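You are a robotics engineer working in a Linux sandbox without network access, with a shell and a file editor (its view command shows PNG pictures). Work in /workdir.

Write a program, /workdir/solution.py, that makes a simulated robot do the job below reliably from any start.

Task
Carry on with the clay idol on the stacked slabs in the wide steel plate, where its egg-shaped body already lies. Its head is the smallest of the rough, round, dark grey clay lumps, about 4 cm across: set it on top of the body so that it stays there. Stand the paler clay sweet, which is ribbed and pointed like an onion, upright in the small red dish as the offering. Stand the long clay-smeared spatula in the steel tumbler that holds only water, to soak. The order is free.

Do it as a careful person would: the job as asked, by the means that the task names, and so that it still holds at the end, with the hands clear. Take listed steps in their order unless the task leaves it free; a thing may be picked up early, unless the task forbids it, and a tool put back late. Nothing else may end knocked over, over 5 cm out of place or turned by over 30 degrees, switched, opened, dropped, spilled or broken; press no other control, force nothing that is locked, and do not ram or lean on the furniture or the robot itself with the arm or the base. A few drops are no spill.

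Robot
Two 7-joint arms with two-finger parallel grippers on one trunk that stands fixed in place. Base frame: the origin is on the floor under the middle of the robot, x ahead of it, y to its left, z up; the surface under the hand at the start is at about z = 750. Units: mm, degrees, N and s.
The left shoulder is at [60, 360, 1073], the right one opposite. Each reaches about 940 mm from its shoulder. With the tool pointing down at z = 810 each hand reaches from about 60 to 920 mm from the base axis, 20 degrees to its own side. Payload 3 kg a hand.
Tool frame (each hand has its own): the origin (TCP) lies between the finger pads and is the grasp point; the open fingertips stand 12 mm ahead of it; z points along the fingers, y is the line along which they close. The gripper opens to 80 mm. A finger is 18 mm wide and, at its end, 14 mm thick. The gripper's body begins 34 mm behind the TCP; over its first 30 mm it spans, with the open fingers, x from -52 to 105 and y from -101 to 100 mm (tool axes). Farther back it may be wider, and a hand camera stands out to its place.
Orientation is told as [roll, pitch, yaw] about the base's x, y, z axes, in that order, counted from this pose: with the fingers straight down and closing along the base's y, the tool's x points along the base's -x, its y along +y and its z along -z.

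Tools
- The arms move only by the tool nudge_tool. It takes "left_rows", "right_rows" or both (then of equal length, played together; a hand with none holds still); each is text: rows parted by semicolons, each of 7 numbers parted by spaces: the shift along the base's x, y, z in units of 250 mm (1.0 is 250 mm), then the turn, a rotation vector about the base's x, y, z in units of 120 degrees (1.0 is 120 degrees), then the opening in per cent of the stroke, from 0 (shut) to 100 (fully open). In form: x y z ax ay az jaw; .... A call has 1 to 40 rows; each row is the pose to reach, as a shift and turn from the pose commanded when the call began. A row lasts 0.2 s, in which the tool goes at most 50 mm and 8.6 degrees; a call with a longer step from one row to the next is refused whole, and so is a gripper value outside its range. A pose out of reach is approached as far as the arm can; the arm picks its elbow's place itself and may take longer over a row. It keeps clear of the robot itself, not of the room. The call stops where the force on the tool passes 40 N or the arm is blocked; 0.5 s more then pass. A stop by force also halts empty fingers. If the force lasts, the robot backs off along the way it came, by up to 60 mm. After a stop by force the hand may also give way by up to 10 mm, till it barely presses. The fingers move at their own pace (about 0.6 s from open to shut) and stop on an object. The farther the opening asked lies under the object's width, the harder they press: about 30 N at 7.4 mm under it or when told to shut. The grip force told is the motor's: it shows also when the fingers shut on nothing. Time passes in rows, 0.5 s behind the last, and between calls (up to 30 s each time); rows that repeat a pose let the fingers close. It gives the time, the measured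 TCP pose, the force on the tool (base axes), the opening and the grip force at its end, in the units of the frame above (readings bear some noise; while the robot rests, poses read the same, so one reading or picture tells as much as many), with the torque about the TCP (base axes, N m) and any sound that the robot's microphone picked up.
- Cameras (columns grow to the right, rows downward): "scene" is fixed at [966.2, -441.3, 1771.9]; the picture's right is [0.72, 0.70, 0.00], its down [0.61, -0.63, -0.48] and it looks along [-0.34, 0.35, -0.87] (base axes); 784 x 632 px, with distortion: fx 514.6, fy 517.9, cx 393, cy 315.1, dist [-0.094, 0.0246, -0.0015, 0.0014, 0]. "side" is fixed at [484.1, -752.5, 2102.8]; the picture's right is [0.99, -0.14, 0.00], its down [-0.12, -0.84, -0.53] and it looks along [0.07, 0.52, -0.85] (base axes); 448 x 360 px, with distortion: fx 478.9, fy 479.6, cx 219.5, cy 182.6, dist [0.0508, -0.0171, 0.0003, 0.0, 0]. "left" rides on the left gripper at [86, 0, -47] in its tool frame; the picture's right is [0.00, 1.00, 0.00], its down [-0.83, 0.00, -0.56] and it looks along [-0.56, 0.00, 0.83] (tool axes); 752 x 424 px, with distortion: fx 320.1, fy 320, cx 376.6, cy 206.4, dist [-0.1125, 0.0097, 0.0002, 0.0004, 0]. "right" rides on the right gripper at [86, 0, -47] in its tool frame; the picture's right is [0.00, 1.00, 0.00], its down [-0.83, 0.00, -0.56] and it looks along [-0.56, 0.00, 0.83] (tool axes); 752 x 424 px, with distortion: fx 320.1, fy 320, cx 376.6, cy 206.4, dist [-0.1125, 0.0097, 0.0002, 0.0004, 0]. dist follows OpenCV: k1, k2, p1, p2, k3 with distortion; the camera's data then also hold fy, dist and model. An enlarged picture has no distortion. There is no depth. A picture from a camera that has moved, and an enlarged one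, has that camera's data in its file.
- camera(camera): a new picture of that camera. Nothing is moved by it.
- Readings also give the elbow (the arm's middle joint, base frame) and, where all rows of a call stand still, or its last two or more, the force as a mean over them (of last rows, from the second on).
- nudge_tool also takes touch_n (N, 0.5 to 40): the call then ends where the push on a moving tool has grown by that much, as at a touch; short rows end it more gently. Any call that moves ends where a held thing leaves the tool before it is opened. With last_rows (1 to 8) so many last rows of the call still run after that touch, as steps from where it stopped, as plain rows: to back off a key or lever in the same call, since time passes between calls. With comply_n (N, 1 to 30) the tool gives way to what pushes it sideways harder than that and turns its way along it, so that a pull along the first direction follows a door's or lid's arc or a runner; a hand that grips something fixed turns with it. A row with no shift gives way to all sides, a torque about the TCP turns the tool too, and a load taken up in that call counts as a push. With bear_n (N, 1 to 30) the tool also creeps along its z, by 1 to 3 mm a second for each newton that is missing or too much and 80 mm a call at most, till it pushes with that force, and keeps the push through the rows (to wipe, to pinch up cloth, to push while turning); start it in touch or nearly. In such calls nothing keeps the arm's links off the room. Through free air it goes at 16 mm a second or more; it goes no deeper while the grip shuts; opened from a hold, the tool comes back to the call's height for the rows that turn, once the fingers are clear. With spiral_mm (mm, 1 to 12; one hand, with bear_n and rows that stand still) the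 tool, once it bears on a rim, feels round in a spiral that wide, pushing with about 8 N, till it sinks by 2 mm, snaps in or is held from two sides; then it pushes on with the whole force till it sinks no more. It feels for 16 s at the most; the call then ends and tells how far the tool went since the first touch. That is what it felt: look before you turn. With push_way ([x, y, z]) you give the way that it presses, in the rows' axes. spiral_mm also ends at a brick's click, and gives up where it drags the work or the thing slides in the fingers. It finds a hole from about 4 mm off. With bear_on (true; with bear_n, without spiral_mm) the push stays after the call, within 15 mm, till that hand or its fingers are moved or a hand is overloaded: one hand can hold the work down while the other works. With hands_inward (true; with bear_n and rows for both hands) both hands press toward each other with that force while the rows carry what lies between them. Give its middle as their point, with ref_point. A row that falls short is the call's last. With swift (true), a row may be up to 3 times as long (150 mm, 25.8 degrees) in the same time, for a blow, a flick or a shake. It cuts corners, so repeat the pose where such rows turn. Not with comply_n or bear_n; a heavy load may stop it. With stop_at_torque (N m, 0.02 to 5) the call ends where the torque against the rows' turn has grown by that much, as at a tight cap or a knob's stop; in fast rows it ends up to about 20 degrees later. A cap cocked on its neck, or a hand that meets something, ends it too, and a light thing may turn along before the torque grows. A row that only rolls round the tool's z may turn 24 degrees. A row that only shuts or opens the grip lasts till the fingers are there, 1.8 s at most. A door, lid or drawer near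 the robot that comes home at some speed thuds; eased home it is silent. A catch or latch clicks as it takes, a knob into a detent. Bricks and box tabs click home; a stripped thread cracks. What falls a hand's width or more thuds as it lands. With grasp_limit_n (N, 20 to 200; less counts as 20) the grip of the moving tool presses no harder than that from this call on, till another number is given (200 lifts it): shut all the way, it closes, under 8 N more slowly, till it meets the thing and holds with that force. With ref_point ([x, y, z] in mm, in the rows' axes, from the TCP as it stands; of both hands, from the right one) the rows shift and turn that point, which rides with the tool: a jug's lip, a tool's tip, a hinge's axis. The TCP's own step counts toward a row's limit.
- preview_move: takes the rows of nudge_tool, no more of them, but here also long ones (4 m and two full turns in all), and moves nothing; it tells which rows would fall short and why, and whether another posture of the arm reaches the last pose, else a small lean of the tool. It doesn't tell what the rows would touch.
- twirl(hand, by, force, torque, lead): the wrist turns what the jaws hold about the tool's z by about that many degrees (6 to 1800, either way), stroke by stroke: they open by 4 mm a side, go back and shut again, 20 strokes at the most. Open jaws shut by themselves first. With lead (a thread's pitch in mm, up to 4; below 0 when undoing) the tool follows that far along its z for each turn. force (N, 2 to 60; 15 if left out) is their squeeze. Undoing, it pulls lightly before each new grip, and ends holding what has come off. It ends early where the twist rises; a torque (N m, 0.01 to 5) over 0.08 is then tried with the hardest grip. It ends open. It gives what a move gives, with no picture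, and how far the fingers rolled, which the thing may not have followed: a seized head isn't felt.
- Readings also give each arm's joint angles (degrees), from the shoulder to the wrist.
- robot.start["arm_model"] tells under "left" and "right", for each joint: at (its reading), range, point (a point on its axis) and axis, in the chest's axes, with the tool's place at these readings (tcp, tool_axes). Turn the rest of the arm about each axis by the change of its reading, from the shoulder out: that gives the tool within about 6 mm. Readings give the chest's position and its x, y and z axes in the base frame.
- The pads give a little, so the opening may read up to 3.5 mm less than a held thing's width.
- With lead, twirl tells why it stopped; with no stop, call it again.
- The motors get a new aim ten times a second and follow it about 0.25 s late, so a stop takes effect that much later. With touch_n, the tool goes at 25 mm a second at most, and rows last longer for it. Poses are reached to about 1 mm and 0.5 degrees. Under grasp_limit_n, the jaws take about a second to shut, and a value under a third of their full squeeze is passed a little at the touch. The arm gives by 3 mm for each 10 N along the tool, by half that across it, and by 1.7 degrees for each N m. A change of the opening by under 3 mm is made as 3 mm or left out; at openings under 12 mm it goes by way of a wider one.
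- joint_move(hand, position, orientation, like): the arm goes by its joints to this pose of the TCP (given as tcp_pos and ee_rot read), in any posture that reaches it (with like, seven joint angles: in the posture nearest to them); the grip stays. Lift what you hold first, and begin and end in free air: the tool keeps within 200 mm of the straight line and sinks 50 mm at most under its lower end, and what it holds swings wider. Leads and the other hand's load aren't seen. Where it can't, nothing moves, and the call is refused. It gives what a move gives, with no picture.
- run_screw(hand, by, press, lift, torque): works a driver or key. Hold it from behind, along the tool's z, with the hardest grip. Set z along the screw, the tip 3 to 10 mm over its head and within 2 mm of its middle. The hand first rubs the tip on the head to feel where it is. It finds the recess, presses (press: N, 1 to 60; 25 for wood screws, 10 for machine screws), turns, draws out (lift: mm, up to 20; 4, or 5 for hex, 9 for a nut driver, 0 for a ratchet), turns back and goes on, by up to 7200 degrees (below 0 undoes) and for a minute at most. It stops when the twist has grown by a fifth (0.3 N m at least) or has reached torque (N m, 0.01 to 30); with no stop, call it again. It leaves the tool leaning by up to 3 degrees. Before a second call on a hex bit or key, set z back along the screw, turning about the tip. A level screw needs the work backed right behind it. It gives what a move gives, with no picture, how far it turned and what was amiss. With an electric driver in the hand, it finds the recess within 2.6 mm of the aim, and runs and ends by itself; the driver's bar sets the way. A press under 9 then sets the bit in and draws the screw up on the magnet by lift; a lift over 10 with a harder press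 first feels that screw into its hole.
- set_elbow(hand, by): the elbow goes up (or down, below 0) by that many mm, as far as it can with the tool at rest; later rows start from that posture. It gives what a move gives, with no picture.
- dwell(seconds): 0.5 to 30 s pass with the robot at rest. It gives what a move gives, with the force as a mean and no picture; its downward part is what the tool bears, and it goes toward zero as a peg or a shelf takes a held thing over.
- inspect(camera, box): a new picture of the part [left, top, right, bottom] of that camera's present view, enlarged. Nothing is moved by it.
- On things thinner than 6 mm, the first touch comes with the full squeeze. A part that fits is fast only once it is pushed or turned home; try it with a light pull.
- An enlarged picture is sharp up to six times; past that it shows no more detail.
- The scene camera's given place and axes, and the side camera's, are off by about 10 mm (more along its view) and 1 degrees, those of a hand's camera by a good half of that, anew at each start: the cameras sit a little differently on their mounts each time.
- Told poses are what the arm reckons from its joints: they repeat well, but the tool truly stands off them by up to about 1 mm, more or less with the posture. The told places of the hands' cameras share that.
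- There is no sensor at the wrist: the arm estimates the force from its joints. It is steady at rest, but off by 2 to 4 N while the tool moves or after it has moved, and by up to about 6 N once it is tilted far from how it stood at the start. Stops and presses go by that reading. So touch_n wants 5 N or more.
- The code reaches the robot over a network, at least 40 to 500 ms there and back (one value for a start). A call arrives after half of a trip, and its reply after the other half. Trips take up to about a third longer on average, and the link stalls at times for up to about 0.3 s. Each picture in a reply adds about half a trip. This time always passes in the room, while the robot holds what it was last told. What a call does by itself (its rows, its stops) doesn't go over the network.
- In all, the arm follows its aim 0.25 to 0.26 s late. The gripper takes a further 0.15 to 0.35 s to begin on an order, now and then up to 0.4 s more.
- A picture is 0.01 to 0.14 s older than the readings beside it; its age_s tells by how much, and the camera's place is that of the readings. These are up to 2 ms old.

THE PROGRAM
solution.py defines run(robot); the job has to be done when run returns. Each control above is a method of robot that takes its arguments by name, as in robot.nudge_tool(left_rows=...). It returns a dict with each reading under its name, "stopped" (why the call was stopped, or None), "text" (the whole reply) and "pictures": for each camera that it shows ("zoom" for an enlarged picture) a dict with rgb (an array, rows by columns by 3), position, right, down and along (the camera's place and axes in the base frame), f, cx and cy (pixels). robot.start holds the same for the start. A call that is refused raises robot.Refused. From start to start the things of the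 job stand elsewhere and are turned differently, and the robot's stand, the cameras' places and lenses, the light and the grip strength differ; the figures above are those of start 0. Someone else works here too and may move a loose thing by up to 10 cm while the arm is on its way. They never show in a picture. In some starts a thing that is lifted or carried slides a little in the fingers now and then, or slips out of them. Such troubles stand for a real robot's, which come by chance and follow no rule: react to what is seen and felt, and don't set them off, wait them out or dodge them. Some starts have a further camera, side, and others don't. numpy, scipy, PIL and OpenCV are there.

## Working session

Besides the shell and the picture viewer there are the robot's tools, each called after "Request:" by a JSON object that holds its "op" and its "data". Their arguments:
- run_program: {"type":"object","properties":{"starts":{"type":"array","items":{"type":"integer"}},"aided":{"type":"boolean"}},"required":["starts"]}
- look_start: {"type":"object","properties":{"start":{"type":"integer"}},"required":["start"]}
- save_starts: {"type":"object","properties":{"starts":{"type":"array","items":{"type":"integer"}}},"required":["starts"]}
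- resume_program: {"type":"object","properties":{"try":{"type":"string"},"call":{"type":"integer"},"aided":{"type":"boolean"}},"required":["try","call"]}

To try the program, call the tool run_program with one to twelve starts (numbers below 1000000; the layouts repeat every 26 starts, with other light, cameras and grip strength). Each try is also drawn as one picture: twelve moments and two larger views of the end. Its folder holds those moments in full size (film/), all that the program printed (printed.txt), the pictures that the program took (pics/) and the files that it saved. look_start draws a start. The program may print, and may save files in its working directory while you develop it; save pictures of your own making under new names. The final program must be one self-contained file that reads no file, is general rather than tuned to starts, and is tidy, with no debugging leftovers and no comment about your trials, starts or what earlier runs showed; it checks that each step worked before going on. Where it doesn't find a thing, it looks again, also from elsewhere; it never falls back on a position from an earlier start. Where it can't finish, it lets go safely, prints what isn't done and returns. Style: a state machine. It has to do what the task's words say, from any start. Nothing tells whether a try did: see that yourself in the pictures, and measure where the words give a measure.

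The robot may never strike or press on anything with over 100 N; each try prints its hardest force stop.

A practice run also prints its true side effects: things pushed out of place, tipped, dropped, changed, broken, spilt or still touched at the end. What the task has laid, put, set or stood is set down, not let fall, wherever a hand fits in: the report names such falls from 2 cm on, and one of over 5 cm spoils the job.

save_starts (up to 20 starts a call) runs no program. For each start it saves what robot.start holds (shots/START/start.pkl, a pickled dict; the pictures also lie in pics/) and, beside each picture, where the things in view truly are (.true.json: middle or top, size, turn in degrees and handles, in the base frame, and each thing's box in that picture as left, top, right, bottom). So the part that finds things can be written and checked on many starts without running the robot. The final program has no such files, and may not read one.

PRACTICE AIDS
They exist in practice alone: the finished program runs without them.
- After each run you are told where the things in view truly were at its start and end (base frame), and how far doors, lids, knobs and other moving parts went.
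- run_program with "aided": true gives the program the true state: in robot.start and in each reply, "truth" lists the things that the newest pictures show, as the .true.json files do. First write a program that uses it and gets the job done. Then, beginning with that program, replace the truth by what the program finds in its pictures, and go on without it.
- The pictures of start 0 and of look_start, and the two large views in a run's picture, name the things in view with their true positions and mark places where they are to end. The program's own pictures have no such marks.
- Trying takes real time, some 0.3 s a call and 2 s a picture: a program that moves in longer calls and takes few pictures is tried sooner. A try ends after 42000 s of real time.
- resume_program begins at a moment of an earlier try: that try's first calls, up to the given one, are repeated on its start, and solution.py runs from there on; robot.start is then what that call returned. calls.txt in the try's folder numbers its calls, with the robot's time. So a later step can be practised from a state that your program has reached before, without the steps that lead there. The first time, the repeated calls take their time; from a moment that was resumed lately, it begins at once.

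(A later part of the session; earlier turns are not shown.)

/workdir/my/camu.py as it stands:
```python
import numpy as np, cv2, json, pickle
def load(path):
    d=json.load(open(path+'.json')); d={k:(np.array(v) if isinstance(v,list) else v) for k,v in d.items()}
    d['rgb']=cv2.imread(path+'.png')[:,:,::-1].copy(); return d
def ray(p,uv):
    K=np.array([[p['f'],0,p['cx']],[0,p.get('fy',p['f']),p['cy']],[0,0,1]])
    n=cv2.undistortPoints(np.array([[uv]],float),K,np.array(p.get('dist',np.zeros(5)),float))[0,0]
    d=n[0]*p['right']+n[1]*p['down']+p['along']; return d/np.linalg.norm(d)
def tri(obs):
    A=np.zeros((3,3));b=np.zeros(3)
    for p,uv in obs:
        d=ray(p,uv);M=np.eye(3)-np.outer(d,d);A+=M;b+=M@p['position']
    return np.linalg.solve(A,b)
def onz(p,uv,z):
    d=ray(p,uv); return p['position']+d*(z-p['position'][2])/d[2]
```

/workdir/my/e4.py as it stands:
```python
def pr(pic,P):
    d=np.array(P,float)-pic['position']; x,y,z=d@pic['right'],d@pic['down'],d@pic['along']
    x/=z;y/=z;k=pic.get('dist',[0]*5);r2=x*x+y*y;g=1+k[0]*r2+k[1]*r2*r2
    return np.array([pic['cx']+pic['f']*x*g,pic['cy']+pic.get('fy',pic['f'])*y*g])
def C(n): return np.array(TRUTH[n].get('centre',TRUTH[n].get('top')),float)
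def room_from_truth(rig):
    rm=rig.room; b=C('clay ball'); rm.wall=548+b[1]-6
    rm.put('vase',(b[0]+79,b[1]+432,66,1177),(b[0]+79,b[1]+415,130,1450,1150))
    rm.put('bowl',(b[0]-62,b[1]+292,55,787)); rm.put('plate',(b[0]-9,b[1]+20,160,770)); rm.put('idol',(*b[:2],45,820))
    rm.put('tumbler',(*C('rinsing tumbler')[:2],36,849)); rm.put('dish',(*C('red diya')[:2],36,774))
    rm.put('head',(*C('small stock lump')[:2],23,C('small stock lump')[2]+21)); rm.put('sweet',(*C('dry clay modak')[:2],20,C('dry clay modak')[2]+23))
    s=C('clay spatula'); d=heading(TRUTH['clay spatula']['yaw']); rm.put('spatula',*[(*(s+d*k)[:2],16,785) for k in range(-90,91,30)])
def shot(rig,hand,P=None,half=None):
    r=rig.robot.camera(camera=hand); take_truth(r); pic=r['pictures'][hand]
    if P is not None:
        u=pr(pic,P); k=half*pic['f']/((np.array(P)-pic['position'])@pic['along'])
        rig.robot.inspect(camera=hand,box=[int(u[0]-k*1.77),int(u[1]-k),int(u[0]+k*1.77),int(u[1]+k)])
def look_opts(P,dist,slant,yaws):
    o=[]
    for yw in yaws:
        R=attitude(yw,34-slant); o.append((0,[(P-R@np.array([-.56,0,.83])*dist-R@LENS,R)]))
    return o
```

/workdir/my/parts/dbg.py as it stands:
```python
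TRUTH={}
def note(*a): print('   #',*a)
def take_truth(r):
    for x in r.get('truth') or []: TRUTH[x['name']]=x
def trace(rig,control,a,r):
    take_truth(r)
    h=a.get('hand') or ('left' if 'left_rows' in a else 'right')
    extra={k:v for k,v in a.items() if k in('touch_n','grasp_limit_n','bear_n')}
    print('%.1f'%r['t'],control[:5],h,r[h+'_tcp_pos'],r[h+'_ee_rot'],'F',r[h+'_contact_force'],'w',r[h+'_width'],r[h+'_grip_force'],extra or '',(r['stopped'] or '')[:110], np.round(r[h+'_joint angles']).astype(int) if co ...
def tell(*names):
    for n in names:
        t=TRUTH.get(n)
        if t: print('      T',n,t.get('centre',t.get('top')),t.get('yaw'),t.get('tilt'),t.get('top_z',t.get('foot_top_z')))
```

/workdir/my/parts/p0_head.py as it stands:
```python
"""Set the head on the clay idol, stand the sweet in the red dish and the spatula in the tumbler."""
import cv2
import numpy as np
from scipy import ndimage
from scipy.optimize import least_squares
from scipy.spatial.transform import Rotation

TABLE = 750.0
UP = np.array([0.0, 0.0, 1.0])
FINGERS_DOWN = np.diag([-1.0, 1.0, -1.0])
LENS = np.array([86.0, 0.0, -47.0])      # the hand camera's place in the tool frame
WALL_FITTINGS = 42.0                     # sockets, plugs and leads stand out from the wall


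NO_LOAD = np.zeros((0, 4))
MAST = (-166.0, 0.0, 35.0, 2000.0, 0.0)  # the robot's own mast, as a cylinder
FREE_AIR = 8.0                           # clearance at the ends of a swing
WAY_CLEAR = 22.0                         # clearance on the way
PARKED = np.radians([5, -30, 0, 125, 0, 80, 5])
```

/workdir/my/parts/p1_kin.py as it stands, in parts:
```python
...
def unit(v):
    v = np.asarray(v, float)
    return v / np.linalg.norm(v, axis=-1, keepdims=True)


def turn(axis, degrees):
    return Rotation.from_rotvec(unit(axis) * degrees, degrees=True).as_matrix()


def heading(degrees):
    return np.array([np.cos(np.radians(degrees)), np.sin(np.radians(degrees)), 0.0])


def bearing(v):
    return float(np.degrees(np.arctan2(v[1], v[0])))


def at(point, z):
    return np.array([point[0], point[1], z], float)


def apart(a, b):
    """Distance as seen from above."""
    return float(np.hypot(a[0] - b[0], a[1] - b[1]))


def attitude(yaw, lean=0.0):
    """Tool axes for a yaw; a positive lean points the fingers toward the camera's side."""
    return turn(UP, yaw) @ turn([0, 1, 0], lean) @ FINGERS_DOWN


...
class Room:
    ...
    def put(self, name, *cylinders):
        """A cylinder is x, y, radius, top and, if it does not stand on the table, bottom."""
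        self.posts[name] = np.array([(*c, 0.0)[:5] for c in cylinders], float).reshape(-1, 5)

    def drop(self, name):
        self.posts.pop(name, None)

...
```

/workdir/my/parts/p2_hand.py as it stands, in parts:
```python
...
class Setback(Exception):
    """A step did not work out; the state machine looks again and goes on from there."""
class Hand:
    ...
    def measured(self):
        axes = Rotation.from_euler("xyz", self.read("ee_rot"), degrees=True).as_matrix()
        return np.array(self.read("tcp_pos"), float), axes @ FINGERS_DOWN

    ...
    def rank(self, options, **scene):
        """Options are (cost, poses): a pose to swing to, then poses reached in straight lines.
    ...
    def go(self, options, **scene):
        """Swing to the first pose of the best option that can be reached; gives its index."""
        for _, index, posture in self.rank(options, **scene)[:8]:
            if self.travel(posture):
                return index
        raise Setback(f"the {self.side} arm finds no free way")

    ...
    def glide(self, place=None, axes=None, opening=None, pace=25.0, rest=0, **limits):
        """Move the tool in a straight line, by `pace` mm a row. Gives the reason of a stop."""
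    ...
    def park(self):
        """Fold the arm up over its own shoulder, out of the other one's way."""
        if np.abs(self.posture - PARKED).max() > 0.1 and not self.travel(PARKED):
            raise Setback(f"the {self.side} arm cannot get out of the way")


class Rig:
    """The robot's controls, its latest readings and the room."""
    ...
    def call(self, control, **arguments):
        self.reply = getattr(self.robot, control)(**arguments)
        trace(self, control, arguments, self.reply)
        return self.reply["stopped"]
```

```bash
cd /workdir; for s in 3 6 7; do echo == $s; cut -c1-150 runs/007_start$s/log.txt | sed -n '4,$p' | sed "s/{'grasp_limit_n': 20}//"| head -$([ $s = 7 ] && echo 18 || echo 10); done; grep -h "stopped" runs/007_start*/log.txt | grep -v "changed by as much" | cut -c1-250; grep -h "#" runs/007_start*/log.txt
```

```text
== 3
7.4 nudge left [444.7, 30.5, 869.8] [-0.1, 0.2, 0.3] F [-0.1, -0.6, 0.5] w 56.0 0.1   
8.9 nudge left [445.4, 29.6, 790.1] [-0.1, 0.2, 0.3] F [-0.1, -0.2, 1.5] w 56.0 0.1   
10.6 nudge left [445.2, 30.0, 768.1] [-0.1, 0.2, 0.3] F [-1.4, -1.2, 1.4] w 56.0 0.1 {'touch_n': 8}  
12.8 nudge left [445.2, 30.0, 768.2] [-0.1, 0.1, 0.2] F [-1.0, -1.6, 1.2] w 43.2 0.7   
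14.1 nudge left [445.2, 30.1, 768.3] [-0.1, 0.1, 0.2] F [-0.9, -1.2, 1.5] w 40.3 4.3   
15.5 nudge left [445.5, 29.9, 768.9] [-0.1, 0.1, 0.2] F [-1.1, -2.1, 3.6] w 32.8 15.0  stopped in row 2 (left hand): the held thi
17.2 nudge left [444.5, 30.2, 869.2] [-0.1, 0.1, 0.2] F [-0.4, -0.2, 1.6] w 38.3 0.1   
20.0 joint left [723.8, 105.9, 919.6] [0.0, 0.0, -15.1] F [-1.5, -0.4, 1.4] w 38.3 0.1   [24 38 -3 86  2 56  4]
21.5 nudge left [723.9, 105.9, 848.3] [0.0, 0.0, -15.0] F [-0.7, -2.2, 2.6] w 38.3 0.1   
      T small stock lump [445.0, 29.0, 767.0] None None 787.0
== 6
6.8 nudge left [444.9, -69.5, 869.9] [0.1, 0.1, -0.1] F [0.9, -0.7, 2.2] w 56.0 0.1   
8.2 nudge left [444.9, -70.1, 789.5] [0.1, 0.2, -0.1] F [-1.6, -0.6, 1.0] w 56.0 0.2   
9.7 nudge left [445.4, -70.2, 768.5] [0.1, 0.1, -0.1] F [0.3, -1.2, 1.9] w 56.0 0.0 {'touch_n': 8}  
11.3 nudge left [445.4, -70.1, 768.5] [0.1, 0.1, -0.1] F [0.4, -0.7, 1.9] w 44.1 0.3   
12.3 nudge left [445.4, -69.9, 768.6] [0.1, 0.1, -0.1] F [0.3, -0.7, 2.2] w 40.5 4.3   
14.2 nudge left [444.9, -70.2, 769.0] [0.1, 0.0, -0.1] F [1.2, -2.0, 4.6] w 33.8 14.2  stopped in row 2 (left hand): the held thi
15.8 nudge left [444.6, -69.7, 869.5] [0.1, 0.1, -0.1] F [0.4, 0.0, 1.0] w 37.8 0.0   
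18.7 joint left [730.1, 13.4, 920.0] [-0.1, 0.1, -15.1] F [-1.0, -0.7, 0.1] w 37.8 0.0   [28 47 -1 70  1 63 12]
20.1 nudge left [730.0, 13.4, 847.1] [0.0, 0.1, -15.0] F [-0.8, -0.4, 1.6] w 37.8 0.0   
      T small stock lump [444.0, -72.0, 767.0] None None 786.0
== 7
7.6 nudge left [445.1, -69.9, 870.0] [0.1, -0.1, -30.0] F [-1.7, 0.0, -0.9] w 55.9 0.0   
9.0 nudge left [444.7, -69.8, 790.4] [0.1, -0.1, -30.0] F [-1.5, 0.8, 1.3] w 55.9 0.0   
10.5 nudge left [445.3, -69.9, 767.7] [0.1, -0.1, -30.0] F [-1.9, 1.2, 1.1] w 55.9 0.0 {'touch_n': 8}  
12.0 nudge left [445.3, -69.8, 767.8] [0.1, -0.1, -30.0] F [-1.8, 1.3, 1.1] w 44.5 1.2   
13.9 nudge left [445.3, -69.9, 768.2] [0.1, -0.1, -30.0] F [-1.7, 1.1, 0.7] w 41.1 0.0   
14.9 nudge left [445.3, -69.9, 768.2] [0.1, -0.1, -30.0] F [-1.7, 0.9, 0.7] w 38.2 0.0   
16.2 nudge left [445.4, -70.0, 768.8] [0.1, -0.2, -30.0] F [-2.0, 0.9, 0.8] w 34.6 2.1  stopped in row 2 (left hand): the held th
17.8 nudge left [445.2, -69.7, 768.4] [0.1, -0.1, -30.0] F [-1.8, 0.4, 0.2] w 32.2 0.1   
19.4 nudge left [444.7, -70.0, 869.5] [0.1, -0.1, -30.0] F [-0.4, 1.0, -0.6] w 32.2 0.7   
22.4 joint left [730.1, -0.8, 919.0] [-0.1, 0.1, -14.8] F [-2.2, 0.1, 1.4] w 32.2 0.1   [27 49  2 67 -2 64 14]
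23.8 nudge left [730.1, -0.8, 847.5] [-0.1, 0.0, -14.9] F [-0.4, -0.4, 0.8] w 32.2 0.1   
      T small stock lump [732.0, -1.0, 843.0] None None 864.0
      T clay ball [730.0, 6.0, 797.0] None None 817.0
24.9 nudge left [728.1, -0.6, 847.8] [-0.1, 0.0, -14.9] F [0.1, -0.7, 0.7] w 32.2 0.0   
28.4 nudge left [728.6, -0.9, 826.3] [0.0, 0.0, -14.9] F [-1.9, -0.1, 3.3] w 32.2 0.0 {'touch_n': 5} stopped in row 14 (left hand): the force on the t
30.4 nudge left [728.6, -1.0, 825.5] [0.1, -0.2, -14.9] F [-2.0, 1.4, 7.1] w 32.2 0.6   
31.7 nudge left [728.2, -0.9, 825.8] [0.0, 0.0, -14.9] F [-1.7, 0.7, 3.9] w 32.2 0.1   
      T small stock lump [733.0, -3.0, 833.0] None None 853.0
15.5 nudge left [445.5, 29.9, 768.9] [-0.1, 0.1, 0.2] F [-1.1, -2.1, 3.6] w 32.8 15.0 {'grasp_limit_n': 20} stopped in row 2 (left hand): the held thing left the tool; the commanded pose is now the measured one 
14.2 nudge left [444.9, -70.2, 769.0] [0.1, 0.0, -0.1] F [1.2, -2.0, 4.6] w 33.8 14.2 {'grasp_limit_n': 20} stopped in row 2 (left hand): the held thing left the tool; the commanded pose is now the measured one 
16.2 nudge left [445.4, -70.0, 768.8] [0.1, -0.2, -30.0] F [-2.0, 0.9, 0.8] w 34.6 2.1 {'grasp_limit_n': 20} stopped in row 2 (left hand): the held thing left the tool; the commanded pose is now the measured one 
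```

```bash
cd /workdir; for s in 1 2 3 4 5 6 7 9 10; do echo -n "$s: "; grep -A30 "touch_n': 8" runs/007_start$s/log.txt | grep -E "nudge|joint" | sed -E 's/^([0-9.]+) .* w ([0-9.]+) ([0-9.]+) .*/\1:\2(\3)/' | head -9 | tr '\n' ' '; echo; done
```

```text
1: 10.6:56.0(0.0) 12.3:44.0(0.1) 13.4:41.2(0.5) 15.2:38.9(5.0) 16.5:37.0(8.6) 18.3:36.7(8.7) 21.2:36.7(8.1) 22.7:36.7(8.1) 24.0:36.7(8.0) 
2: 12.3:56.0(0.1) 13.8:44.2(0.1) 15.0:40.9(3.9) 17.1:39.2(4.9) 19.1:36.4(6.9) 21.1:36.4(6.8) 24.3:36.4(7.0) 26.0:36.4(7.2) 27.7:36.4(6.7) 
3: 10.6:56.0(0.1) 12.8:43.2(0.7) 14.1:40.3(4.3) 15.5:32.8(15.0) 17.2:38.3(0.1) 20.0:38.3(0.1) 21.5:38.3(0.1) 
4: 10.6:56.0(0.1) 12.3:44.0(0.0) 13.5:41.6(1.9) 15.0:39.0(6.5) 16.7:38.9(6.4) 19.3:38.9(6.0) 20.8:38.9(6.1) 22.1:38.9(6.2) 25.0:38.8(5.9) 
5: 9.4:55.9(0.0) 11.0:43.9(0.0) 12.0:41.0(0.4) 13.2:38.6(5.5) 14.9:36.2(5.8) 16.1:34.3(10.3) 17.7:34.1(9.2) 20.6:33.8(9.2) 22.0:33.8(8.7) 
6: 9.7:56.0(0.0) 11.3:44.1(0.3) 12.3:40.5(4.3) 14.2:33.8(14.2) 15.8:37.8(0.0) 18.7:37.8(0.0) 20.1:37.8(0.0) 
7: 10.5:55.9(0.0) 12.0:44.5(1.2) 13.9:41.1(0.0) 14.9:38.2(0.0) 16.2:34.6(2.1) 17.8:32.2(0.1) 19.4:32.2(0.7) 22.4:32.2(0.1) 23.8:32.2(0.1) 
9: 18.0:56.0(0.0) 19.3:43.0(3.3) 20.7:42.0(4.8) 22.8:39.5(7.0) 24.7:39.5(7.0) 27.6:39.5(7.0) 29.9:39.2(7.2) 32.2:39.2(6.8) 33.8:39.2(7.0) 
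10: 11.0:56.0(0.1) 12.7:43.9(0.0) 13.9:41.8(2.7) 15.5:39.1(6.0) 17.0:37.3(9.0) 18.8:37.1(7.9) 21.8:37.1(7.7) 23.4:37.1(8.0) 24.7:37.1(8.4) 
```

```bash
cd /workdir; cat > my/e6.py <<'E'
import sys
def run(robot):
    out=sys.stdout; sys.stdout=open('log.txt','w')
    try: run2(robot)
    finally: sys.stdout.close(); sys.stdout=out
def run2(robot):
    take_truth(robot.start); rig=Rig(robot); L,R=rig.left,rig.right
    R.park(); shot(rig,'right'); room_from_truth(rig); c=C('small stock lump')
    L.glide(opening=66); L.go([(0,[(at(c,870),attitude(0))])])
    res=open('res.txt','w')
    def rd(tag): res.write(' %s>%.1f(%.1f)%s@%.1f'%(tag,L.width,L.squeeze,'!' if rig.reply['stopped'] else '',rig.reply['t']))
    for k,mode in enumerate(['lim200','lim200','move200','move200','lim20','lim20','move20','move20']):
        L.glide(at(c,830),attitude(-80*(k%2)),opening=66); shot(rig,'left'); c=C('small stock lump')
        L.glide(at(c,768),rest=1)
        lim=200 if mode.endswith('200') else 20
        res.write('\n'+mode); n=0
        for w in np.arange(54,20,-3.2):
            if mode.startswith('move'):
                L.glide(L.place+[0,0,0.3*(-1)**n],opening=w,grasp_limit_n=lim); n+=1
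            else: L.glide(opening=w,grasp_limit_n=lim)
            if L.squeeze>0.4 or w<44: rd('%.1f'%w)
            if L.squeeze>0.4:
                rig.call('dwell',seconds=0.5); rd(''); rig.call('dwell',seconds=1); rd('')
            if L.squeeze>6: break
        L.glide(opening=66,rest=1); L.glide(at(c,830))
    res.close()
E
cat my/parts/p0_head.py my/parts/dbg.py my/parts/p1_kin.py my/parts/p2_hand.py my/e4.py my/e6.py > solution.py
```

```text
(no output)
```

Request:
{"op": "run_program", "data": {"starts": [6,7], "aided": true}}

```text
start 6: the program ran to its end; ended at 197 s after 144 calls; force stops 0; side effects: none; picture: runs/008_start6/film.png
truly, at the start (base frame, mm): small stock lump middle [445.0, -70.0, 766.0]; clay ball middle [730.0, 6.0, 797.0]; dry clay modak middle [279.0, -15.0, 772.0], turned 34.0 degrees; red diya top [494.0, -397.0, 756.0], turned -90.0 degrees; clay spatula middle [447.0, 397.0, 765.0], turned 146.0 degrees; rinsing tumbler middle [299.0, -345.0, 799.0], turned 26.0 degrees; yellow flower bunch middle [809.0, 421.0, 1105.0], turned -90.0 degrees; small steel bowl middle [668.0, 298.0, 768.0], turned -90.0 degrees; tall vase middle [809.0, 438.0, 963.0], turned -90.0 degrees; small clay slab middle [730.0, 6.0, 774.0]; large clay slab middle [732.0, 24.0, 761.0]; wide steel plate middle [721.0, 25.0, 759.0], turned -90.0 degrees; red lamp dish middle [494.0, -397.0, 762.0], turned -90.0 degrees; string lights lead middle [428.0, 535.0, 1170.0]; clay scrap middle [868.0, 259.0, 757.0]; string lights plug middle [350.0, 535.0, 1110.0], turned 0.0 degrees
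truly, at the end (base frame, mm): small stock lump middle [445.0, -75.0, 767.0]; clay ball middle [730.0, 6.0, 797.0]; dry clay modak middle [279.0, -15.0, 772.0], turned 34.0 degrees; red diya top [494.0, -397.0, 756.0], turned -90.0 degrees; clay spatula middle [447.0, 397.0, 765.0], turned 146.0 degrees; rinsing tumbler middle [299.0, -345.0, 799.0], turned 26.0 degrees; left table drawer middle [470.0, 90.0, 646.0], slid to 0.0 (shut 0.0, open 320.0); small clay slab middle [730.0, 6.0, 774.0]; wide steel plate middle [721.0, 25.0, 759.0], turned -90.0 degrees; large clay slab middle [732.0, 24.0, 761.0]; red lamp dish middle [494.0, -397.0, 762.0], turned -90.0 degrees; newspaper sheet middle [675.0, -345.0, 750.0], its own corners [[532.0, -192.0, 750.0], [548.0, -512.0, 751.0], [818.0, -498.0, 750.0], [801.0, -178.0, 751.0]], 100% lying open; small steel bowl middle [668.0, 298.0, 768.0], turned -90.0 degrees
truly, parts that move: socket switch turns from -8 (shut) to 8 (open) degrees: 8 at the start, 8 to 8 on the way, 8 at the end; left table drawer slides from 0 (shut) to 320 (open) mm: 0 at the start, 0 to 0 on the way, 0 at the end

start 7: the program ran to its end; ended at 187 s after 133 calls; force stops 0; side effects: none; picture: runs/008_start7/film.png
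truly, at the start (base frame, mm): small stock lump middle [445.0, -70.0, 766.0]; clay ball middle [730.0, 6.0, 797.0]; dry clay modak middle [364.0, 281.0, 772.0], turned 30.0 degrees; red diya top [481.0, -225.0, 756.0], turned 51.0 degrees; clay spatula middle [467.0, 386.0, 765.0], turned 72.0 degrees; rinsing tumbler middle [295.0, -66.0, 799.0], turned -35.0 degrees; string lights lead middle [428.0, 535.0, 1170.0]; string lights plug middle [350.0, 535.0, 1110.0], turned 0.0 degrees; red lamp dish middle [481.0, -225.0, 762.0], turned 51.0 degrees; newspaper sheet middle [675.0, -345.0, 750.0], its own corners [[532.0, -192.0, 750.0], [548.0, -512.0, 751.0], [818.0, -498.0, 750.0], [801.0, -178.0, 751.0]], 100% lying open; yellow flower bunch middle [809.0, 421.0, 1105.0], turned -90.0 degrees; small steel bowl middle [668.0, 298.0, 768.0], turned -90.0 degrees; small clay slab middle [730.0, 6.0, 774.0]; tall vase middle [809.0, 438.0, 963.0], turned -90.0 degrees; large clay slab middle [732.0, 24.0, 761.0]; wide steel plate middle [721.0, 25.0, 759.0], turned -90.0 degrees
truly, at the end (base frame, mm): small stock lump middle [446.0, -74.0, 768.0]; clay ball middle [730.0, 6.0, 797.0]; dry clay modak middle [364.0, 281.0, 772.0], turned 30.0 degrees; red diya top [481.0, -225.0, 756.0], turned 51.0 degrees; clay spatula middle [467.0, 386.0, 765.0], turned 72.0 degrees; rinsing tumbler middle [295.0, -66.0, 799.0], turned -35.0 degrees; red lamp dish middle [481.0, -225.0, 762.0], turned 51.0 degrees; small clay slab middle [730.0, 6.0, 774.0]; wide steel plate middle [721.0, 25.0, 759.0], turned -90.0 degrees; large clay slab middle [732.0, 24.0, 761.0]; newspaper sheet middle [675.0, -345.0, 750.0], its own corners [[532.0, -192.0, 750.0], [548.0, -512.0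, 751.0], [818.0, -498.0, 750.0], [801.0, -178.0, 751.0]], 100% lying open; small steel bowl middle [668.0, 298.0, 768.0], turned -90.0 degrees
```

```bash
cd /workdir; cat runs/008*/res.txt | sed -E 's/@[0-9.]+//g'
```

```text
lim200 41.2>41.9(2.6) >41.9(1.9) >41.9(2.2) 38.0>38.2(8.9) >37.8(0.1) >37.8(0.0) 34.8>36.2(3.2) >36.2(3.3) >36.2(3.3) 31.6>34.4(10.8) >34.4(10.5) >34.2(10.5)
lim200 41.2>41.2(0.0) 38.0>38.5(2.0)! >38.5(1.6) >38.5(1.6) 34.8>36.7(8.7) >36.7(8.6) >36.7(8.0)
move200 41.2>41.8(0.0) 38.0>37.6(0.0) 34.8>35.6(2.9) >35.6(3.0) >35.6(2.5) 31.6>33.8(11.0) >33.8(9.8) >33.8(10.7)
move200 41.2>40.9(0.1) 38.0>38.2(0.9) >38.2(0.6) >38.2(1.1) 34.8>36.5(8.1) >36.5(8.5) >36.5(8.4)
lim20 41.2>41.6(0.1) 38.0>38.5(0.3) 34.8>35.1(1.8) >35.1(1.0) >35.1(1.6) 31.6>33.8(9.3) >33.8(10.4) >33.8(9.7)
lim20 41.2>40.9(0.0) 38.0>38.0(0.1) 34.8>36.5(6.5) >36.5(5.9) >36.5(5.2) 31.6>33.8(9.5) >33.8(9.6) >33.8(9.3)
move20 41.2>41.4(0.1) 38.0>38.3(0.5) >38.3(0.1) >38.3(0.1) 34.8>35.5(3.3) >35.5(2.4) >35.5(2.8) 31.6>33.8(7.9) >33.8(7.9) >33.8(8.4)
move20 41.2>40.9(0.0) 38.0>38.0(0.0) 34.8>34.6(5.9) >34.6(6.1) >34.6(5.7) 31.6>34.0(9.2) >34.0(9.0) >34.0(8.8)
lim200 41.2>41.9(2.1) >41.9(2.3) >41.9(2.1) 38.0>37.7(0.1)! 34.8>34.8(1.1) >34.8(0.9) >34.8(0.3) 31.6>33.0(10.5) >33.0(10.6) >33.0(10.8)
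lim200 41.2>41.1(0.0) 38.0>37.7(0.0)! 34.8>34.6(0.1) 31.6>33.3(7.7) >33.3(7.3) >33.3(7.6)
move200 41.2>41.3(0.1) 38.0>38.2(0.1) 34.8>35.6(3.8) >35.6(4.2) >35.6(4.0) 31.6>33.3(9.9) >33.3(10.3) >33.3(10.6)
move200 41.2>41.1(0.1) 38.0>38.2(0.1) 34.8>34.3(6.2) >34.3(5.7) >34.3(6.4)
lim20 41.2>41.3(0.0) 38.0>38.2(0.0) 34.8>35.4(0.1) 31.6>33.3(9.3) >33.3(8.8) >33.3(9.2)
lim20 41.2>41.3(0.0) 38.0>38.5(0.2) 34.8>34.8(0.8) >34.8(1.7) >34.8(1.5) 31.6>33.0(10.5) >33.0(10.1) >33.0(10.6)
move20 41.2>41.3(0.1) 38.0>38.5(0.0) 34.8>34.6(0.9) >34.6(0.9) >34.6(0.7) 31.6>33.3(7.4) >33.3(7.5) >33.3(7.0)
move20 41.2>41.1(0.0) 38.0>38.2(0.1) 34.8>35.1(0.1) 31.6>33.3(8.7) >33.3(9.0) >33.3(8.9)
```

```bash
cd /workdir; df -h . | tail -1
cat > my/e7.py <<'E'
import sys, pickle, traceback
SH=[]
def grab(rig,hand,tag,P=None,half=None):
    def keep(r,key):
        take_truth(r); pic=dict(r['pictures'][key]); pic['png']=cv2.imencode('.png',pic.pop('rgb')[:,:,::-1])[1]
        SH.append(dict(tag=tag,zoom=key=='zoom',side=hand.side,pic=pic,pose=hand.measured(),width=hand.width,truth=dict(TRUTH))); return pic
    pic=keep(rig.robot.camera(camera=hand.side),hand.side)
    if P is not None:
        for P in np.array(P,float).reshape(-1,3):
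            u=pr(pic,P); k=half*pic['f']/((np.array(P)-pic['position'])@pic['along'])
            if 20<u[0]<730 and 10<u[1]<400: keep(rig.robot.inspect(camera=hand.side,box=[int(u[0]-k*1.77),int(u[1]-k),int(u[0]+k*1.77),int(u[1]+k)]),'zoom')
def run(robot):
    out=sys.stdout; sys.stdout=open('log.txt','w')
    try:
        take_truth(robot.start); rig=Rig(robot); L,R=rig.left,rig.right
        rig.room.wall=548
        for h,y in ((L,230),(R,-280)):
            A=attitude(0,25); h.go([(0,[(np.array([370,y,1180])-A@LENS,A)])])
        grab(rig,L,'survey',[C('small stock lump'),C('dry clay modak')],45); grab(rig,R,'survey',[C('rinsing tumbler')+[0,0,49]],60)
        for job in (head,sweet,spat):
            for k in range(2):
                try:
                    room_from_truth(rig); print('JOB',job.__name__); job(rig); break
                except Setback as e:
                    print('SETBACK',e)
                    for h in (L,R):
                        if len(h.load):
                            h.load=NO_LOAD; h.glide(h.place+60*UP,opening=60); rig.call('dwell',seconds=2); grab(rig,h,'lost')
                            take_truth(robot.camera(camera='scene')); tell('small stock lump','dry clay modak','clay spatula')
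    except Exception: traceback.print_exc(file=sys.stdout)
    finally: sys.stdout.close(); sys.stdout=out; pickle.dump(SH,open('shots.pkl','wb'))
def ok(s):
    if s and 'left the tool' in s: raise Setback(s)
YAWS=range(-180,180,15)
def pick_opts(c,leans):
    return [(abs(l)/12+abs(y)/400,[(c-attitude(y,l)[:,2]*40+60*UP,attitude(y,l)),(c-attitude(y,l)[:,2]*40,attitude(y,l)),(c,attitude(y,l))]) for y in YAWS for l in leans]
def approach(rig,h,name,optsf,key,half,**scene):
    for k in range(3):
        c=C(name); o=optsf(); i=h.go(o,**scene); grab(rig,h,'hover '+key,c,half)
        if apart(C(name),c)<3: break
        print('MOVED',name,c,C(name)); room_from_truth(rig)
    for p in o[i][1][1:-1]: h.glide(*p)
    h.glide(*o[i][1][-1],touch_n=8,pace=5); grab(rig,h,'around '+key); tell(name); return i
def head(rig):
    L=rig.left; rig.right.park(); L.glide(opening=56)
    approach(rig,L,'small stock lump',lambda:pick_opts(C('small stock lump')+[0,0,2.5],(0,12,-12,22,32,40)),'head',40,ignore=('head',))
    for w in np.arange(45,26,-3.1):
        L.glide(opening=w,grasp_limit_n=20)
        if L.squeeze>4:
            L.glide(rest=1)
            if L.squeeze>4: break
    else: raise Setback('nothing')
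    L.load=np.array([[0,0,0,22.]]); rig.room.drop('head'); A=L.axes
    ok(L.glide(L.place-A[:,2]*40)); ok(L.glide(L.place+50*UP)); grab(rig,L,'held head'); tell('small stock lump')
    b=C('clay ball'); o=[]
    for y in YAWS:
        B=turn(UP,y)@A; o.append((2*(1-abs(B[1,1])),[(at(b,925),B),(at(b,833),B)]))
    L.go(o,ignore=('idol',)); grab(rig,L,'body0',b+[0,0,10],55); tell('small stock lump','clay ball')
    ok(L.glide(at(b,925)+L.axes[:,1]*35)); grab(rig,L,'body1',b+[0,0,10],55)
    ok(L.glide(at(b,925)-L.axes[:,1]*35)); grab(rig,L,'body2',b+[0,0,10],55); b=C('clay ball')
    ok(L.glide(at(b,880))); ok(L.glide(at(b,850))); grab(rig,L,'low head'); tell('small stock lump')
    ok(L.glide(at(b,820),pace=2,touch_n=5)); L.glide(L.place-4*UP,pace=2,rest=3); L.glide(L.place+3*UP,pace=2)
    L.glide(opening=L.width+5); L.glide(opening=58); L.load=NO_LOAD; L.glide(at(b,925),pace=15); tell('small stock lump')
    grab(rig,L,'done0',b+[0,0,25],55); L.glide(at(b,925)+L.axes[:,1]*35); grab(rig,L,'done1',b+[0,0,25],55); tell('small stock lump')
def sweet(rig):
    R=rig.right; rig.left.park(); R.glide(opening=56)
    approach(rig,R,'dry clay modak',lambda:pick_opts(at(C('dry clay modak'),770.5),(0,10,-10,20)),'sweet',40,ignore=('sweet',))
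    R.glide(opening=0,grasp_limit_n=25,rest=1); R.load=np.array([[0,0,6,21.]]); rig.room.drop('sweet'); A=R.axes
    ok(R.glide(R.place+90*UP)); grab(rig,R,'held sweet'); tell('dry clay modak')
    for k in range(3):
        d=C('red diya'); R.go([(0,[(at(d,870),turn(UP,y)@A),(at(d,788),turn(UP,y)@A)]) for y in YAWS],ignore=('dish',)); grab(rig,R,'hover dish',d,55); tell('dry clay modak')
        if apart(d,C('red diya'))<3: break
        print('MOVED dish',d,C('red diya')); room_from_truth(rig)
    ok(R.glide(at(d,800))); ok(R.glide(at(d,787),pace=2,touch_n=5)); grab(rig,R,'low sweet'); tell('dry clay modak')
    R.glide(opening=R.width+6,rest=1); R.load=NO_LOAD; R.glide(at(d,870)); grab(rig,R,'done sweet',d+[0,0,15],55); tell('dry clay modak')
def spat(rig):
    L=rig.left; rig.right.park(); L.glide(opening=36); st={}
    def frame():
        d=heading(TRUTH['clay spatula']['yaw']); return at(C('clay spatula'),750)-102*d,d
    def load_of(P,A):
        B,d=frame(); pts=[(7,8,8),(30,10,8),(85,15,8),(105,17,7),(125,5,8),(145,5,14),(170,11,11),(200,17,6)]
        return np.array([[*(A.T@(B+d*s+UP*z-P)),r] for s,z,r in pts]),A.T@(B+207*d+19*UP-P)
    def drops(P,A):
        B,d=frame(); ld,tip=load_of(P,A); t=C('rinsing tumbler'); o=[]; side=np.cross(UP,d); long=unit(A@tip)
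        for lean in (17,):
            for y in YAWS:
                Q=turn(UP,y)@turn(side,90-lean+np.degrees(np.arcsin(long[2])))@A; ax=Q@unit(tip)
                end=at(t,803)+ax*(44/-ax[2])-Q@tip; out=end-ax*65
                o.append((0,[(out+55*UP,Q),(out,Q),(end,Q)]))
        return o,ld
    def opts():
        B,d=frame(); o=[]
        for flip in (0,1):
            for l in (-18,-10,0,10,20,28,35):
                A=attitude(bearing(d)+180*(1-flip),l); z=max(763.3,752.5+12*np.cos(np.radians(l))+9*abs(np.sin(np.radians(l))))
                P=at(B+60*d,z); o.append(((35-(l if not flip else -l))/25+flip*.5,[(P+110*UP,A),(P+30*UP,A),(P,A)]))
        rk=L.rank(o,ignore=('spatula',)); seen=set()
        for c,i,q in rk:
            if i in seen: continue
            seen.add(i); dr,ld=drops(*o[i][1][-1])
            if L.rank(dr,ignore=('tumbler','spatula'),load=ld): print('spat option',i); st['o']=o[i]; return [o[i]]
        raise Setback('no spatula plan %d'%len(rk))
    s=C('clay spatula'); yw=TRUTH['clay spatula']['yaw']
    L.go(look_opts(s,240,10,[yw+90,yw-90,yw+60,yw-60,yw+120,yw-120])+look_opts(s,260,34,[yw+90,yw-90,yw+60,yw-60,yw+120,yw-120])); grab(rig,L,'look spat',s,75)
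    approach(rig,L,'clay spatula',opts,'spat',75,ignore=('spatula',))
    L.glide(opening=0,grasp_limit_n=45,rest=1); P,A=L.place,L.axes; dr,L.load=drops(P,A); rig.room.drop('spatula')
    def rel():
        p,a=L.measured(); print('   REL',np.round(a.T@(C('clay spatula')-p)),TRUTH['clay spatula']['tilt'])
    grab(rig,L,'grip spat'); rel(); ok(L.glide(P+110*UP)); grab(rig,L,'held spat'); rel()
    t=C('rinsing tumbler'); i=L.go(dr,ignore=('tumbler',)); grab(rig,L,'over spat'); rel(); take_truth(rig.robot.camera(camera='scene')); e=at(C('rinsing tumbler')-t,0)
    if apart(e,[0,0])>3: print('MOVED tumbler',t,e); L.glide(L.place+e)
    ok(L.glide(dr[i][1][1][0]+e,pace=12)); grab(rig,L,'in spat'); ok(L.glide(dr[i][1][2][0]+e,pace=5,touch_n=5)); grab(rig,L,'low spat'); rel()
    L.glide(opening=36,rest=3); L.load=NO_LOAD; grab(rig,L,'free spat'); tell('clay spatula')
    L.glide(L.place-L.axes[:,2]*70); rig.call('dwell',seconds=2); grab(rig,L,'done spat'); tell('clay spatula','rinsing tumbler')
    rig.room.put('tumbler',(*C('rinsing tumbler')[:2],36,849),(*C('clay spatula')[:2],50,945)); L.park()
    for h,y in ((L,230),(rig.right,-280)):
        A=attitude(0,25); h.go([(0,[(np.array([370,y,1180])-A@LENS,A)])]); grab(rig,h,'final')
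E
cat my/parts/p0_head.py my/parts/dbg.py my/parts/p1_kin.py my/parts/p2_hand.py my/e4.py my/e7.py > solution.py
```

```text
/dev/vda        252G  1.8G   80G   3% /
```

Request:
{"op": "run_program", "data": {"starts": [0,8,4], "aided": true}}

```text
start 0: the program ran to its end; ended at 91 s after 84 calls; force stops 0; side effects: none; picture: runs/009_start0/film.png
truly, at the start (base frame, mm): small stock lump middle [445.0, -70.0, 766.0]; clay ball middle [730.0, 6.0, 797.0]; dry clay modak middle [360.0, 118.0, 772.0], turned 121.0 degrees; red diya top [379.0, -317.0, 756.0], turned 121.0 degrees; clay spatula middle [410.0, 381.0, 765.0], turned 133.0 degrees; rinsing tumbler middle [468.0, -138.0, 799.0], turned -2.0 degrees; yellow flower bunch middle [809.0, 421.0, 1105.0], turned -90.0 degrees; small steel bowl middle [668.0, 298.0, 768.0], turned -90.0 degrees; string lights lead middle [428.0, 535.0, 1170.0]; tall vase middle [809.0, 438.0, 963.0], turned -90.0 degrees; newspaper sheet middle [675.0, -345.0, 750.0], its own corners [[532.0, -192.0, 750.0], [549.0, -512.0, 751.0], [818.0, -498.0, 750.0], [801.0, -178.0, 751.0]], 100% lying open; red lamp dish middle [379.0, -317.0, 762.0], turned 121.0 degrees; socket switch middle [350.0, 533.0, 1022.0], turned to 8.0 degrees (shut -8.0, open 8.0); small clay slab middle [730.0, 6.0, 774.0]; large clay slab middle [732.0, 24.0, 761.0]; wide steel plate middle [721.0, 26.0, 759.0], turned -90.0 degrees
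truly, at the end (base frame, mm): small stock lump middle [730.0, 6.0, 832.0]; clay ball middle [730.0, 6.0, 796.0]; dry clay modak middle [360.0, 118.0, 772.0], turned 121.0 degrees; red diya top [379.0, -317.0, 756.0], turned 121.0 degrees; clay spatula middle [486.0, -158.0, 846.0], turned 134.0 degrees; rinsing tumbler middle [468.0, -138.0, 799.0], turned -2.0 degrees; string lights lead middle [428.0, 535.0, 1170.0]; socket switch middle [350.0, 533.0, 1022.0], turned to 8.0 degrees (shut -8.0, open 8.0); red lamp dish middle [379.0, -317.0, 762.0], turned 121.0 degrees; small steel bowl middle [668.0, 298.0, 768.0], turned -90.0 degrees; newspaper sheet middle [675.0, -345.0, 750.0], its own corners [[532.0, -192.0, 750.0], [549.0, -512.0, 751.0], [818.0, -498.0, 750.0], [801.0, -178.0, 751.0]], 100% lying open; yellow flower bunch middle [809.0, 421.0, 1105.0], turned -90.0 degrees
truly, parts that move: socket switch turns from -8 (shut) to 8 (open) degrees: 8 at the start, 8 to 8 on the way, 8 at the end

start 8: the program ran to its end; ended at 66 s after 42 calls; force stops 0; side effects: none; picture: runs/009_start8/film.png
truly, at the start (base frame, mm): small stock lump middle [395.0, -20.0, 766.0]; clay ball middle [680.0, 56.0, 797.0]; dry clay modak middle [392.0, 38.0, 772.0], turned -172.0 degrees; red diya top [428.0, -433.0, 756.0], turned 30.0 degrees; clay spatula middle [448.0, 488.0, 765.0], turned -110.0 degrees; rinsing tumbler middle [383.0, -99.0, 799.0], turned -81.0 degrees; yellow flower bunch middle [759.0, 471.0, 1105.0], turned -90.0 degrees; small steel bowl middle [618.0, 348.0, 768.0], turned -90.0 degrees; tall vase middle [759.0, 488.0, 963.0], turned -90.0 degrees; string lights lead middle [378.0, 585.0, 1170.0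]; string lights plug middle [300.0, 585.0, 1110.0], turned 0.0 degrees; newspaper sheet middle [625.0, -295.0, 750.0], its own corners [[482.0, -142.0, 750.0], [499.0, -462.0, 751.0], [768.0, -448.0, 750.0], [751.0, -128.0, 751.0]], 100% lying open; small clay slab middle [680.0, 56.0, 774.0]; large clay slab middle [682.0, 74.0, 761.0]; wide steel plate middle [671.0, 76.0, 759.0], turned -90.0 degrees; clay scrap middle [818.0, 309.0, 757.0]
truly, at the end (base frame, mm): small stock lump middle [395.0, -20.0, 766.0]; clay ball middle [680.0, 56.0, 797.0]; dry clay modak middle [428.0, -434.0, 778.0], turned 128.0 degrees; red diya top [428.0, -433.0, 756.0], turned 30.0 degrees; clay spatula middle [448.0, 488.0, 765.0], turned -110.0 degrees; rinsing tumbler middle [383.0, -99.0, 799.0], turned -81.0 degrees; small steel bowl middle [618.0, 348.0, 768.0], turned -90.0 degrees; tall vase middle [759.0, 488.0, 963.0], turned -90.0 degrees; string lights plug middle [300.0, 585.0, 1110.0], turned 0.0 degrees; string lights lead middle [378.0, 585.0, 1170.0]; yellow flower bunch middle [759.0, 471.0, 1105.0], turned -90.0 degrees; clay scrap middle [818.0, 309.0, 757.0]; wide steel plate middle [671.0, 76.0, 759.0], turned -90.0 degrees
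truly, parts that move: wheel head turns from 0 (shut) to 360 (open) degrees: 0 at the start, 0 to 0 on the way, 0 at the end; press lid turns from 0 (shut) to 105 (open) degrees: -0 at the start, -0 to -0 on the way, -0 at the end

start 4: the program ran to its end; ended at 132 s after 106 calls; force stops 0; side effects: none; picture: runs/009_start4/film.png
truly, at the start (base frame, mm): small stock lump middle [395.0, -70.0, 766.0]; clay ball middle [680.0, 6.0, 797.0]; dry clay modak middle [455.0, 96.0, 772.0], turned -16.0 degrees; red diya top [366.0, -562.0, 756.0], turned -160.0 degrees; clay spatula middle [279.0, 169.0, 765.0], turned 104.0 degrees; rinsing tumbler middle [407.0, -264.0, 799.0], turned -171.0 degrees; yellow flower bunch middle [759.0, 421.0, 1105.0], turned -90.0 degrees; small steel bowl middle [618.0, 298.0, 768.0], turned -90.0 degrees; string lights lead middle [378.0, 535.0, 1170.0]; small clay slab middle [680.0, 6.0, 774.0]; newspaper sheet middle [625.0, -345.0, 750.0], its own corners [[482.0, -192.0, 750.0], [498.0, -512.0, 751.0], [768.0, -498.0, 750.0], [751.0, -178.0, 751.0]], 100% lying open; large clay slab middle [682.0, 24.0, 761.0]; wide steel plate middle [671.0, 25.0, 759.0], turned -90.0 degrees; tall vase middle [759.0, 438.0, 963.0], turned -90.0 degrees; string lights plug middle [300.0, 535.0, 1110.0], turned 0.0 degrees
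truly, at the end (base frame, mm): small stock lump middle [679.0, 9.0, 832.0]; clay ball middle [680.0, 6.0, 796.0]; dry clay modak middle [366.0, -561.0, 778.0], turned -113.0 degrees; red diya top [366.0, -562.0, 756.0], turned -160.0 degrees; clay spatula middle [413.0, -290.0, 846.0], turned 101.0 degrees; rinsing tumbler middle [407.0, -264.0, 799.0], turned -171.0 degrees; string lights lead middle [378.0, 535.0, 1170.0]; string lights plug middle [300.0, 535.0, 1110.0], turned 0.0 degrees; small steel bowl middle [618.0, 298.0, 768.0], turned -90.0 degrees; yellow flower bunch middle [759.0, 421.0, 1105.0], turned -90.0 degrees; newspaper sheet middle [625.0, -345.0, 750.0], its own corners [[482.0, -192.0, 750.0], [498.0, -512.0, 751.0], [768.0, -498.0, 750.0], [751.0, -178.0, 751.0]], 100% lying open; tall vase middle [759.0, 438.0, 963.0], turned -90.0 degrees; red lamp dish middle [366.0, -562.0, 762.0], turned -160.0 degrees
truly, parts that move: wheel head turns from 0 (shut) to 360 (open) degrees: 0 at the start, 0 to 0 on the way, 0 at the end; press lid turns from 0 (shut) to 105 (open) degrees: -0 at the start, -0 to -0 on the way, -0 at the end; socket switch turns from -8 (shut) to 8 (open) degrees: 8 at the start, 8 to 8 on the way, 8 at the end
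```

```bash
cd /workdir; for s in 0 8 4; do echo == $s; grep -E "JOB|SETB|MOVED|#|REL|option|Error|File|left the tool|limit at|blocked" runs/009_start$s/log.txt | cut -c1-160; done
```

```text
== 0
JOB head
18.4 nudge left [444.9, -69.8, 768.1] [-0.1, 39.9, 59.8] F [-1.5, -1.1, 0.9] w 42.6 2.2 {'grasp_limit_n': 20} stopped in row 1 (left hand): the held thing left 
JOB sweet
SETBACK the left arm cannot get out of the way
JOB sweet
SETBACK the left arm cannot get out of the way
JOB spat
spat option 6
   REL [33.  0. 26.] 12
   REL [33.  0. 28.] 12
   REL [33. -0. 27.] 61
   REL [33. -0. 26.] 60
   # other posture [  5.  -3.  19. 109.  10.  48.   8.] [19.6, -3.2, 5.3, 109.0, 9.3, 47.8, 8.3]
== 8
JOB head
SETBACK the left arm finds no free way
JOB head
SETBACK the left arm finds no free way
JOB sweet
   # other posture [ 16.  -2.   4. 147.  -0.  35.   4.] [27.6, -2.0, -8.1, 146.7, -1.0, 35.2, 5.0]
JOB spat
SETBACK no spatula plan 0
JOB spat
SETBACK no spatula plan 0
== 4
JOB head
JOB sweet
JOB spat
spat option 6
   REL [32. -0. 26.] 12
   REL [32.  0. 26.] 13
   REL [34.  0. 24.] 57
   REL [33.  1. 25.] 57
```

```bash
cd /workdir; ls my my/parts; ls runs | tail -4; grep -B6 -A1 "cannot get out" runs/009_start0/log.txt | cut -c1-170 | head -12; tail -22 runs/009_start4/log.txt | cut -c1-150
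```

```text
my:
a.png
camu.py
e1.py
e2.py
e3.py
e4.py
e4b.py
e5.py
e6.py
e7.py
keys.py
kin0.py
lib0.py
m0.png
m1.png
m2.png
mont.py
ov.py
parts
summ.py
summ2.py

my/parts:
dbg.py
p0_head.py
p1_kin.py
p2_hand.py
008_start7
009_start0
009_start4
009_start8
44.0 nudge left [729.8, 6.2, 830.9] [-0.1, 39.9, 179.7] F [0.0, -0.1, -2.2] w 58.0 0.1   
45.9 nudge left [729.0, 6.1, 924.3] [-0.1, 39.9, 179.6] F [0.2, -1.6, -0.5] w 58.0 0.1   
      T small stock lump [730.0, 6.0, 832.0] None None 852.0
47.1 nudge left [729.7, -28.3, 924.4] [-0.2, 39.9, 179.7] F [-0.4, -0.2, -1.5] w 58.0 0.1   
      T small stock lump [730.0, 6.0, 832.0] None None 852.0
JOB sweet
SETBACK the left arm cannot get out of the way
JOB sweet
SETBACK the left arm cannot get out of the way
JOB spat
      T clay spatula [279.0, 169.0, 765.0] 104.0 13 [723.0, 807.0]
103.5 nudge left [289.1, 128.8, 767.5] [0.0, 35.1, -76.1] F [-2.5, -0.5, -2.2] w 12.4 45.3 {'grasp_limit_n': 45}  
   REL [32. -0. 26.] 12
105.5 nudge left [288.8, 129.0, 877.5] [-0.1, 35.1, -76.1] F [-2.5, 0.1, -2.0] w 12.4 44.9   
   REL [32.  0. 26.] 13
108.2 joint left [359.1, -120.1, 1010.5] [-0.6, -2.0, -79.0] F [0.0, 0.4, -1.9] w 12.2 45.4   [ 44   6  14 121   0  52 -21]
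110.0 joint left [418.6, -311.2, 1016.7] [0.1, -38.6, -76.1] F [1.6, -0.5, -2.5] w 12.2 45.0   [ 45  29  19 103   8  12 -24]
   REL [34.  0. 24.] 57
112.4 nudge left [418.7, -310.9, 961.4] [0.1, -38.6, -76.1] F [1.1, -1.6, -0.7] w 12.2 45.0   
116.2 nudge left [413.9, -292.3, 899.8] [0.1, -38.6, -76.1] F [2.1, -1.3, -1.4] w 12.2 45.1 {'touch_n': 5}  
   REL [33.  1. 25.] 57
118.2 nudge left [414.0, -292.5, 899.4] [0.1, -38.5, -76.1] F [1.9, -1.3, -1.2] w 36.2 0.1   
      T clay spatula [413.0, -290.0, 846.0] 101.0 50 [753.0, 938.0]
119.8 nudge left [402.8, -250.5, 953.7] [0.1, -38.6, -76.1] F [1.5, -0.7, -0.9] w 36.2 0.1   
122.5 dwell right [467.3, -324.7, 1237.8] [0.5, -5.1, 0.0] F [0.2, -0.2, -0.2] w 40.6 0.0   
      T clay spatula [413.0, -290.0, 846.0] 101.0 50 [753.0, 938.0]
      T rinsing tumbler [407.0, -264.0, 799.0] -171.0 0 [750.0, 848.0]
125.2 joint left [558.3, 23.4, 1201.5] [0.9, -19.7, -43.0] F [-0.5, -1.0, -1.9] w 36.2 0.1   [ 21  -5  12 111   4  54 -12]
126.8 joint left [466.7, 324.7, 1238.1] [-0.5, -5.3, 0.2] F [0.5, -2.0, -1.1] w 36.2 0.1   [  5 -30   0 125   0  80   5]
128.7 joint left [432.8, 167.7, 1196.0] [4.9, 21.4, 8.7] F [-0.4, -0.9, -0.2] w 36.2 0.1   [  5 -12  16 111  10 102  29]
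130.2 joint left [428.2, 230.2, 1101.3] [0.0, 25.0, -0.1] F [0.1, -0.4, -2.0] w 36.2 0.1   [ 14 -13   2 126   7  91  14]
132.1 joint right [428.0, -279.5, 1100.8] [-0.1, 25.0, -0.1] F [0.1, -0.9, -0.2] w 40.6 0.0   [  7 -15   3 128   5  92   9]
```

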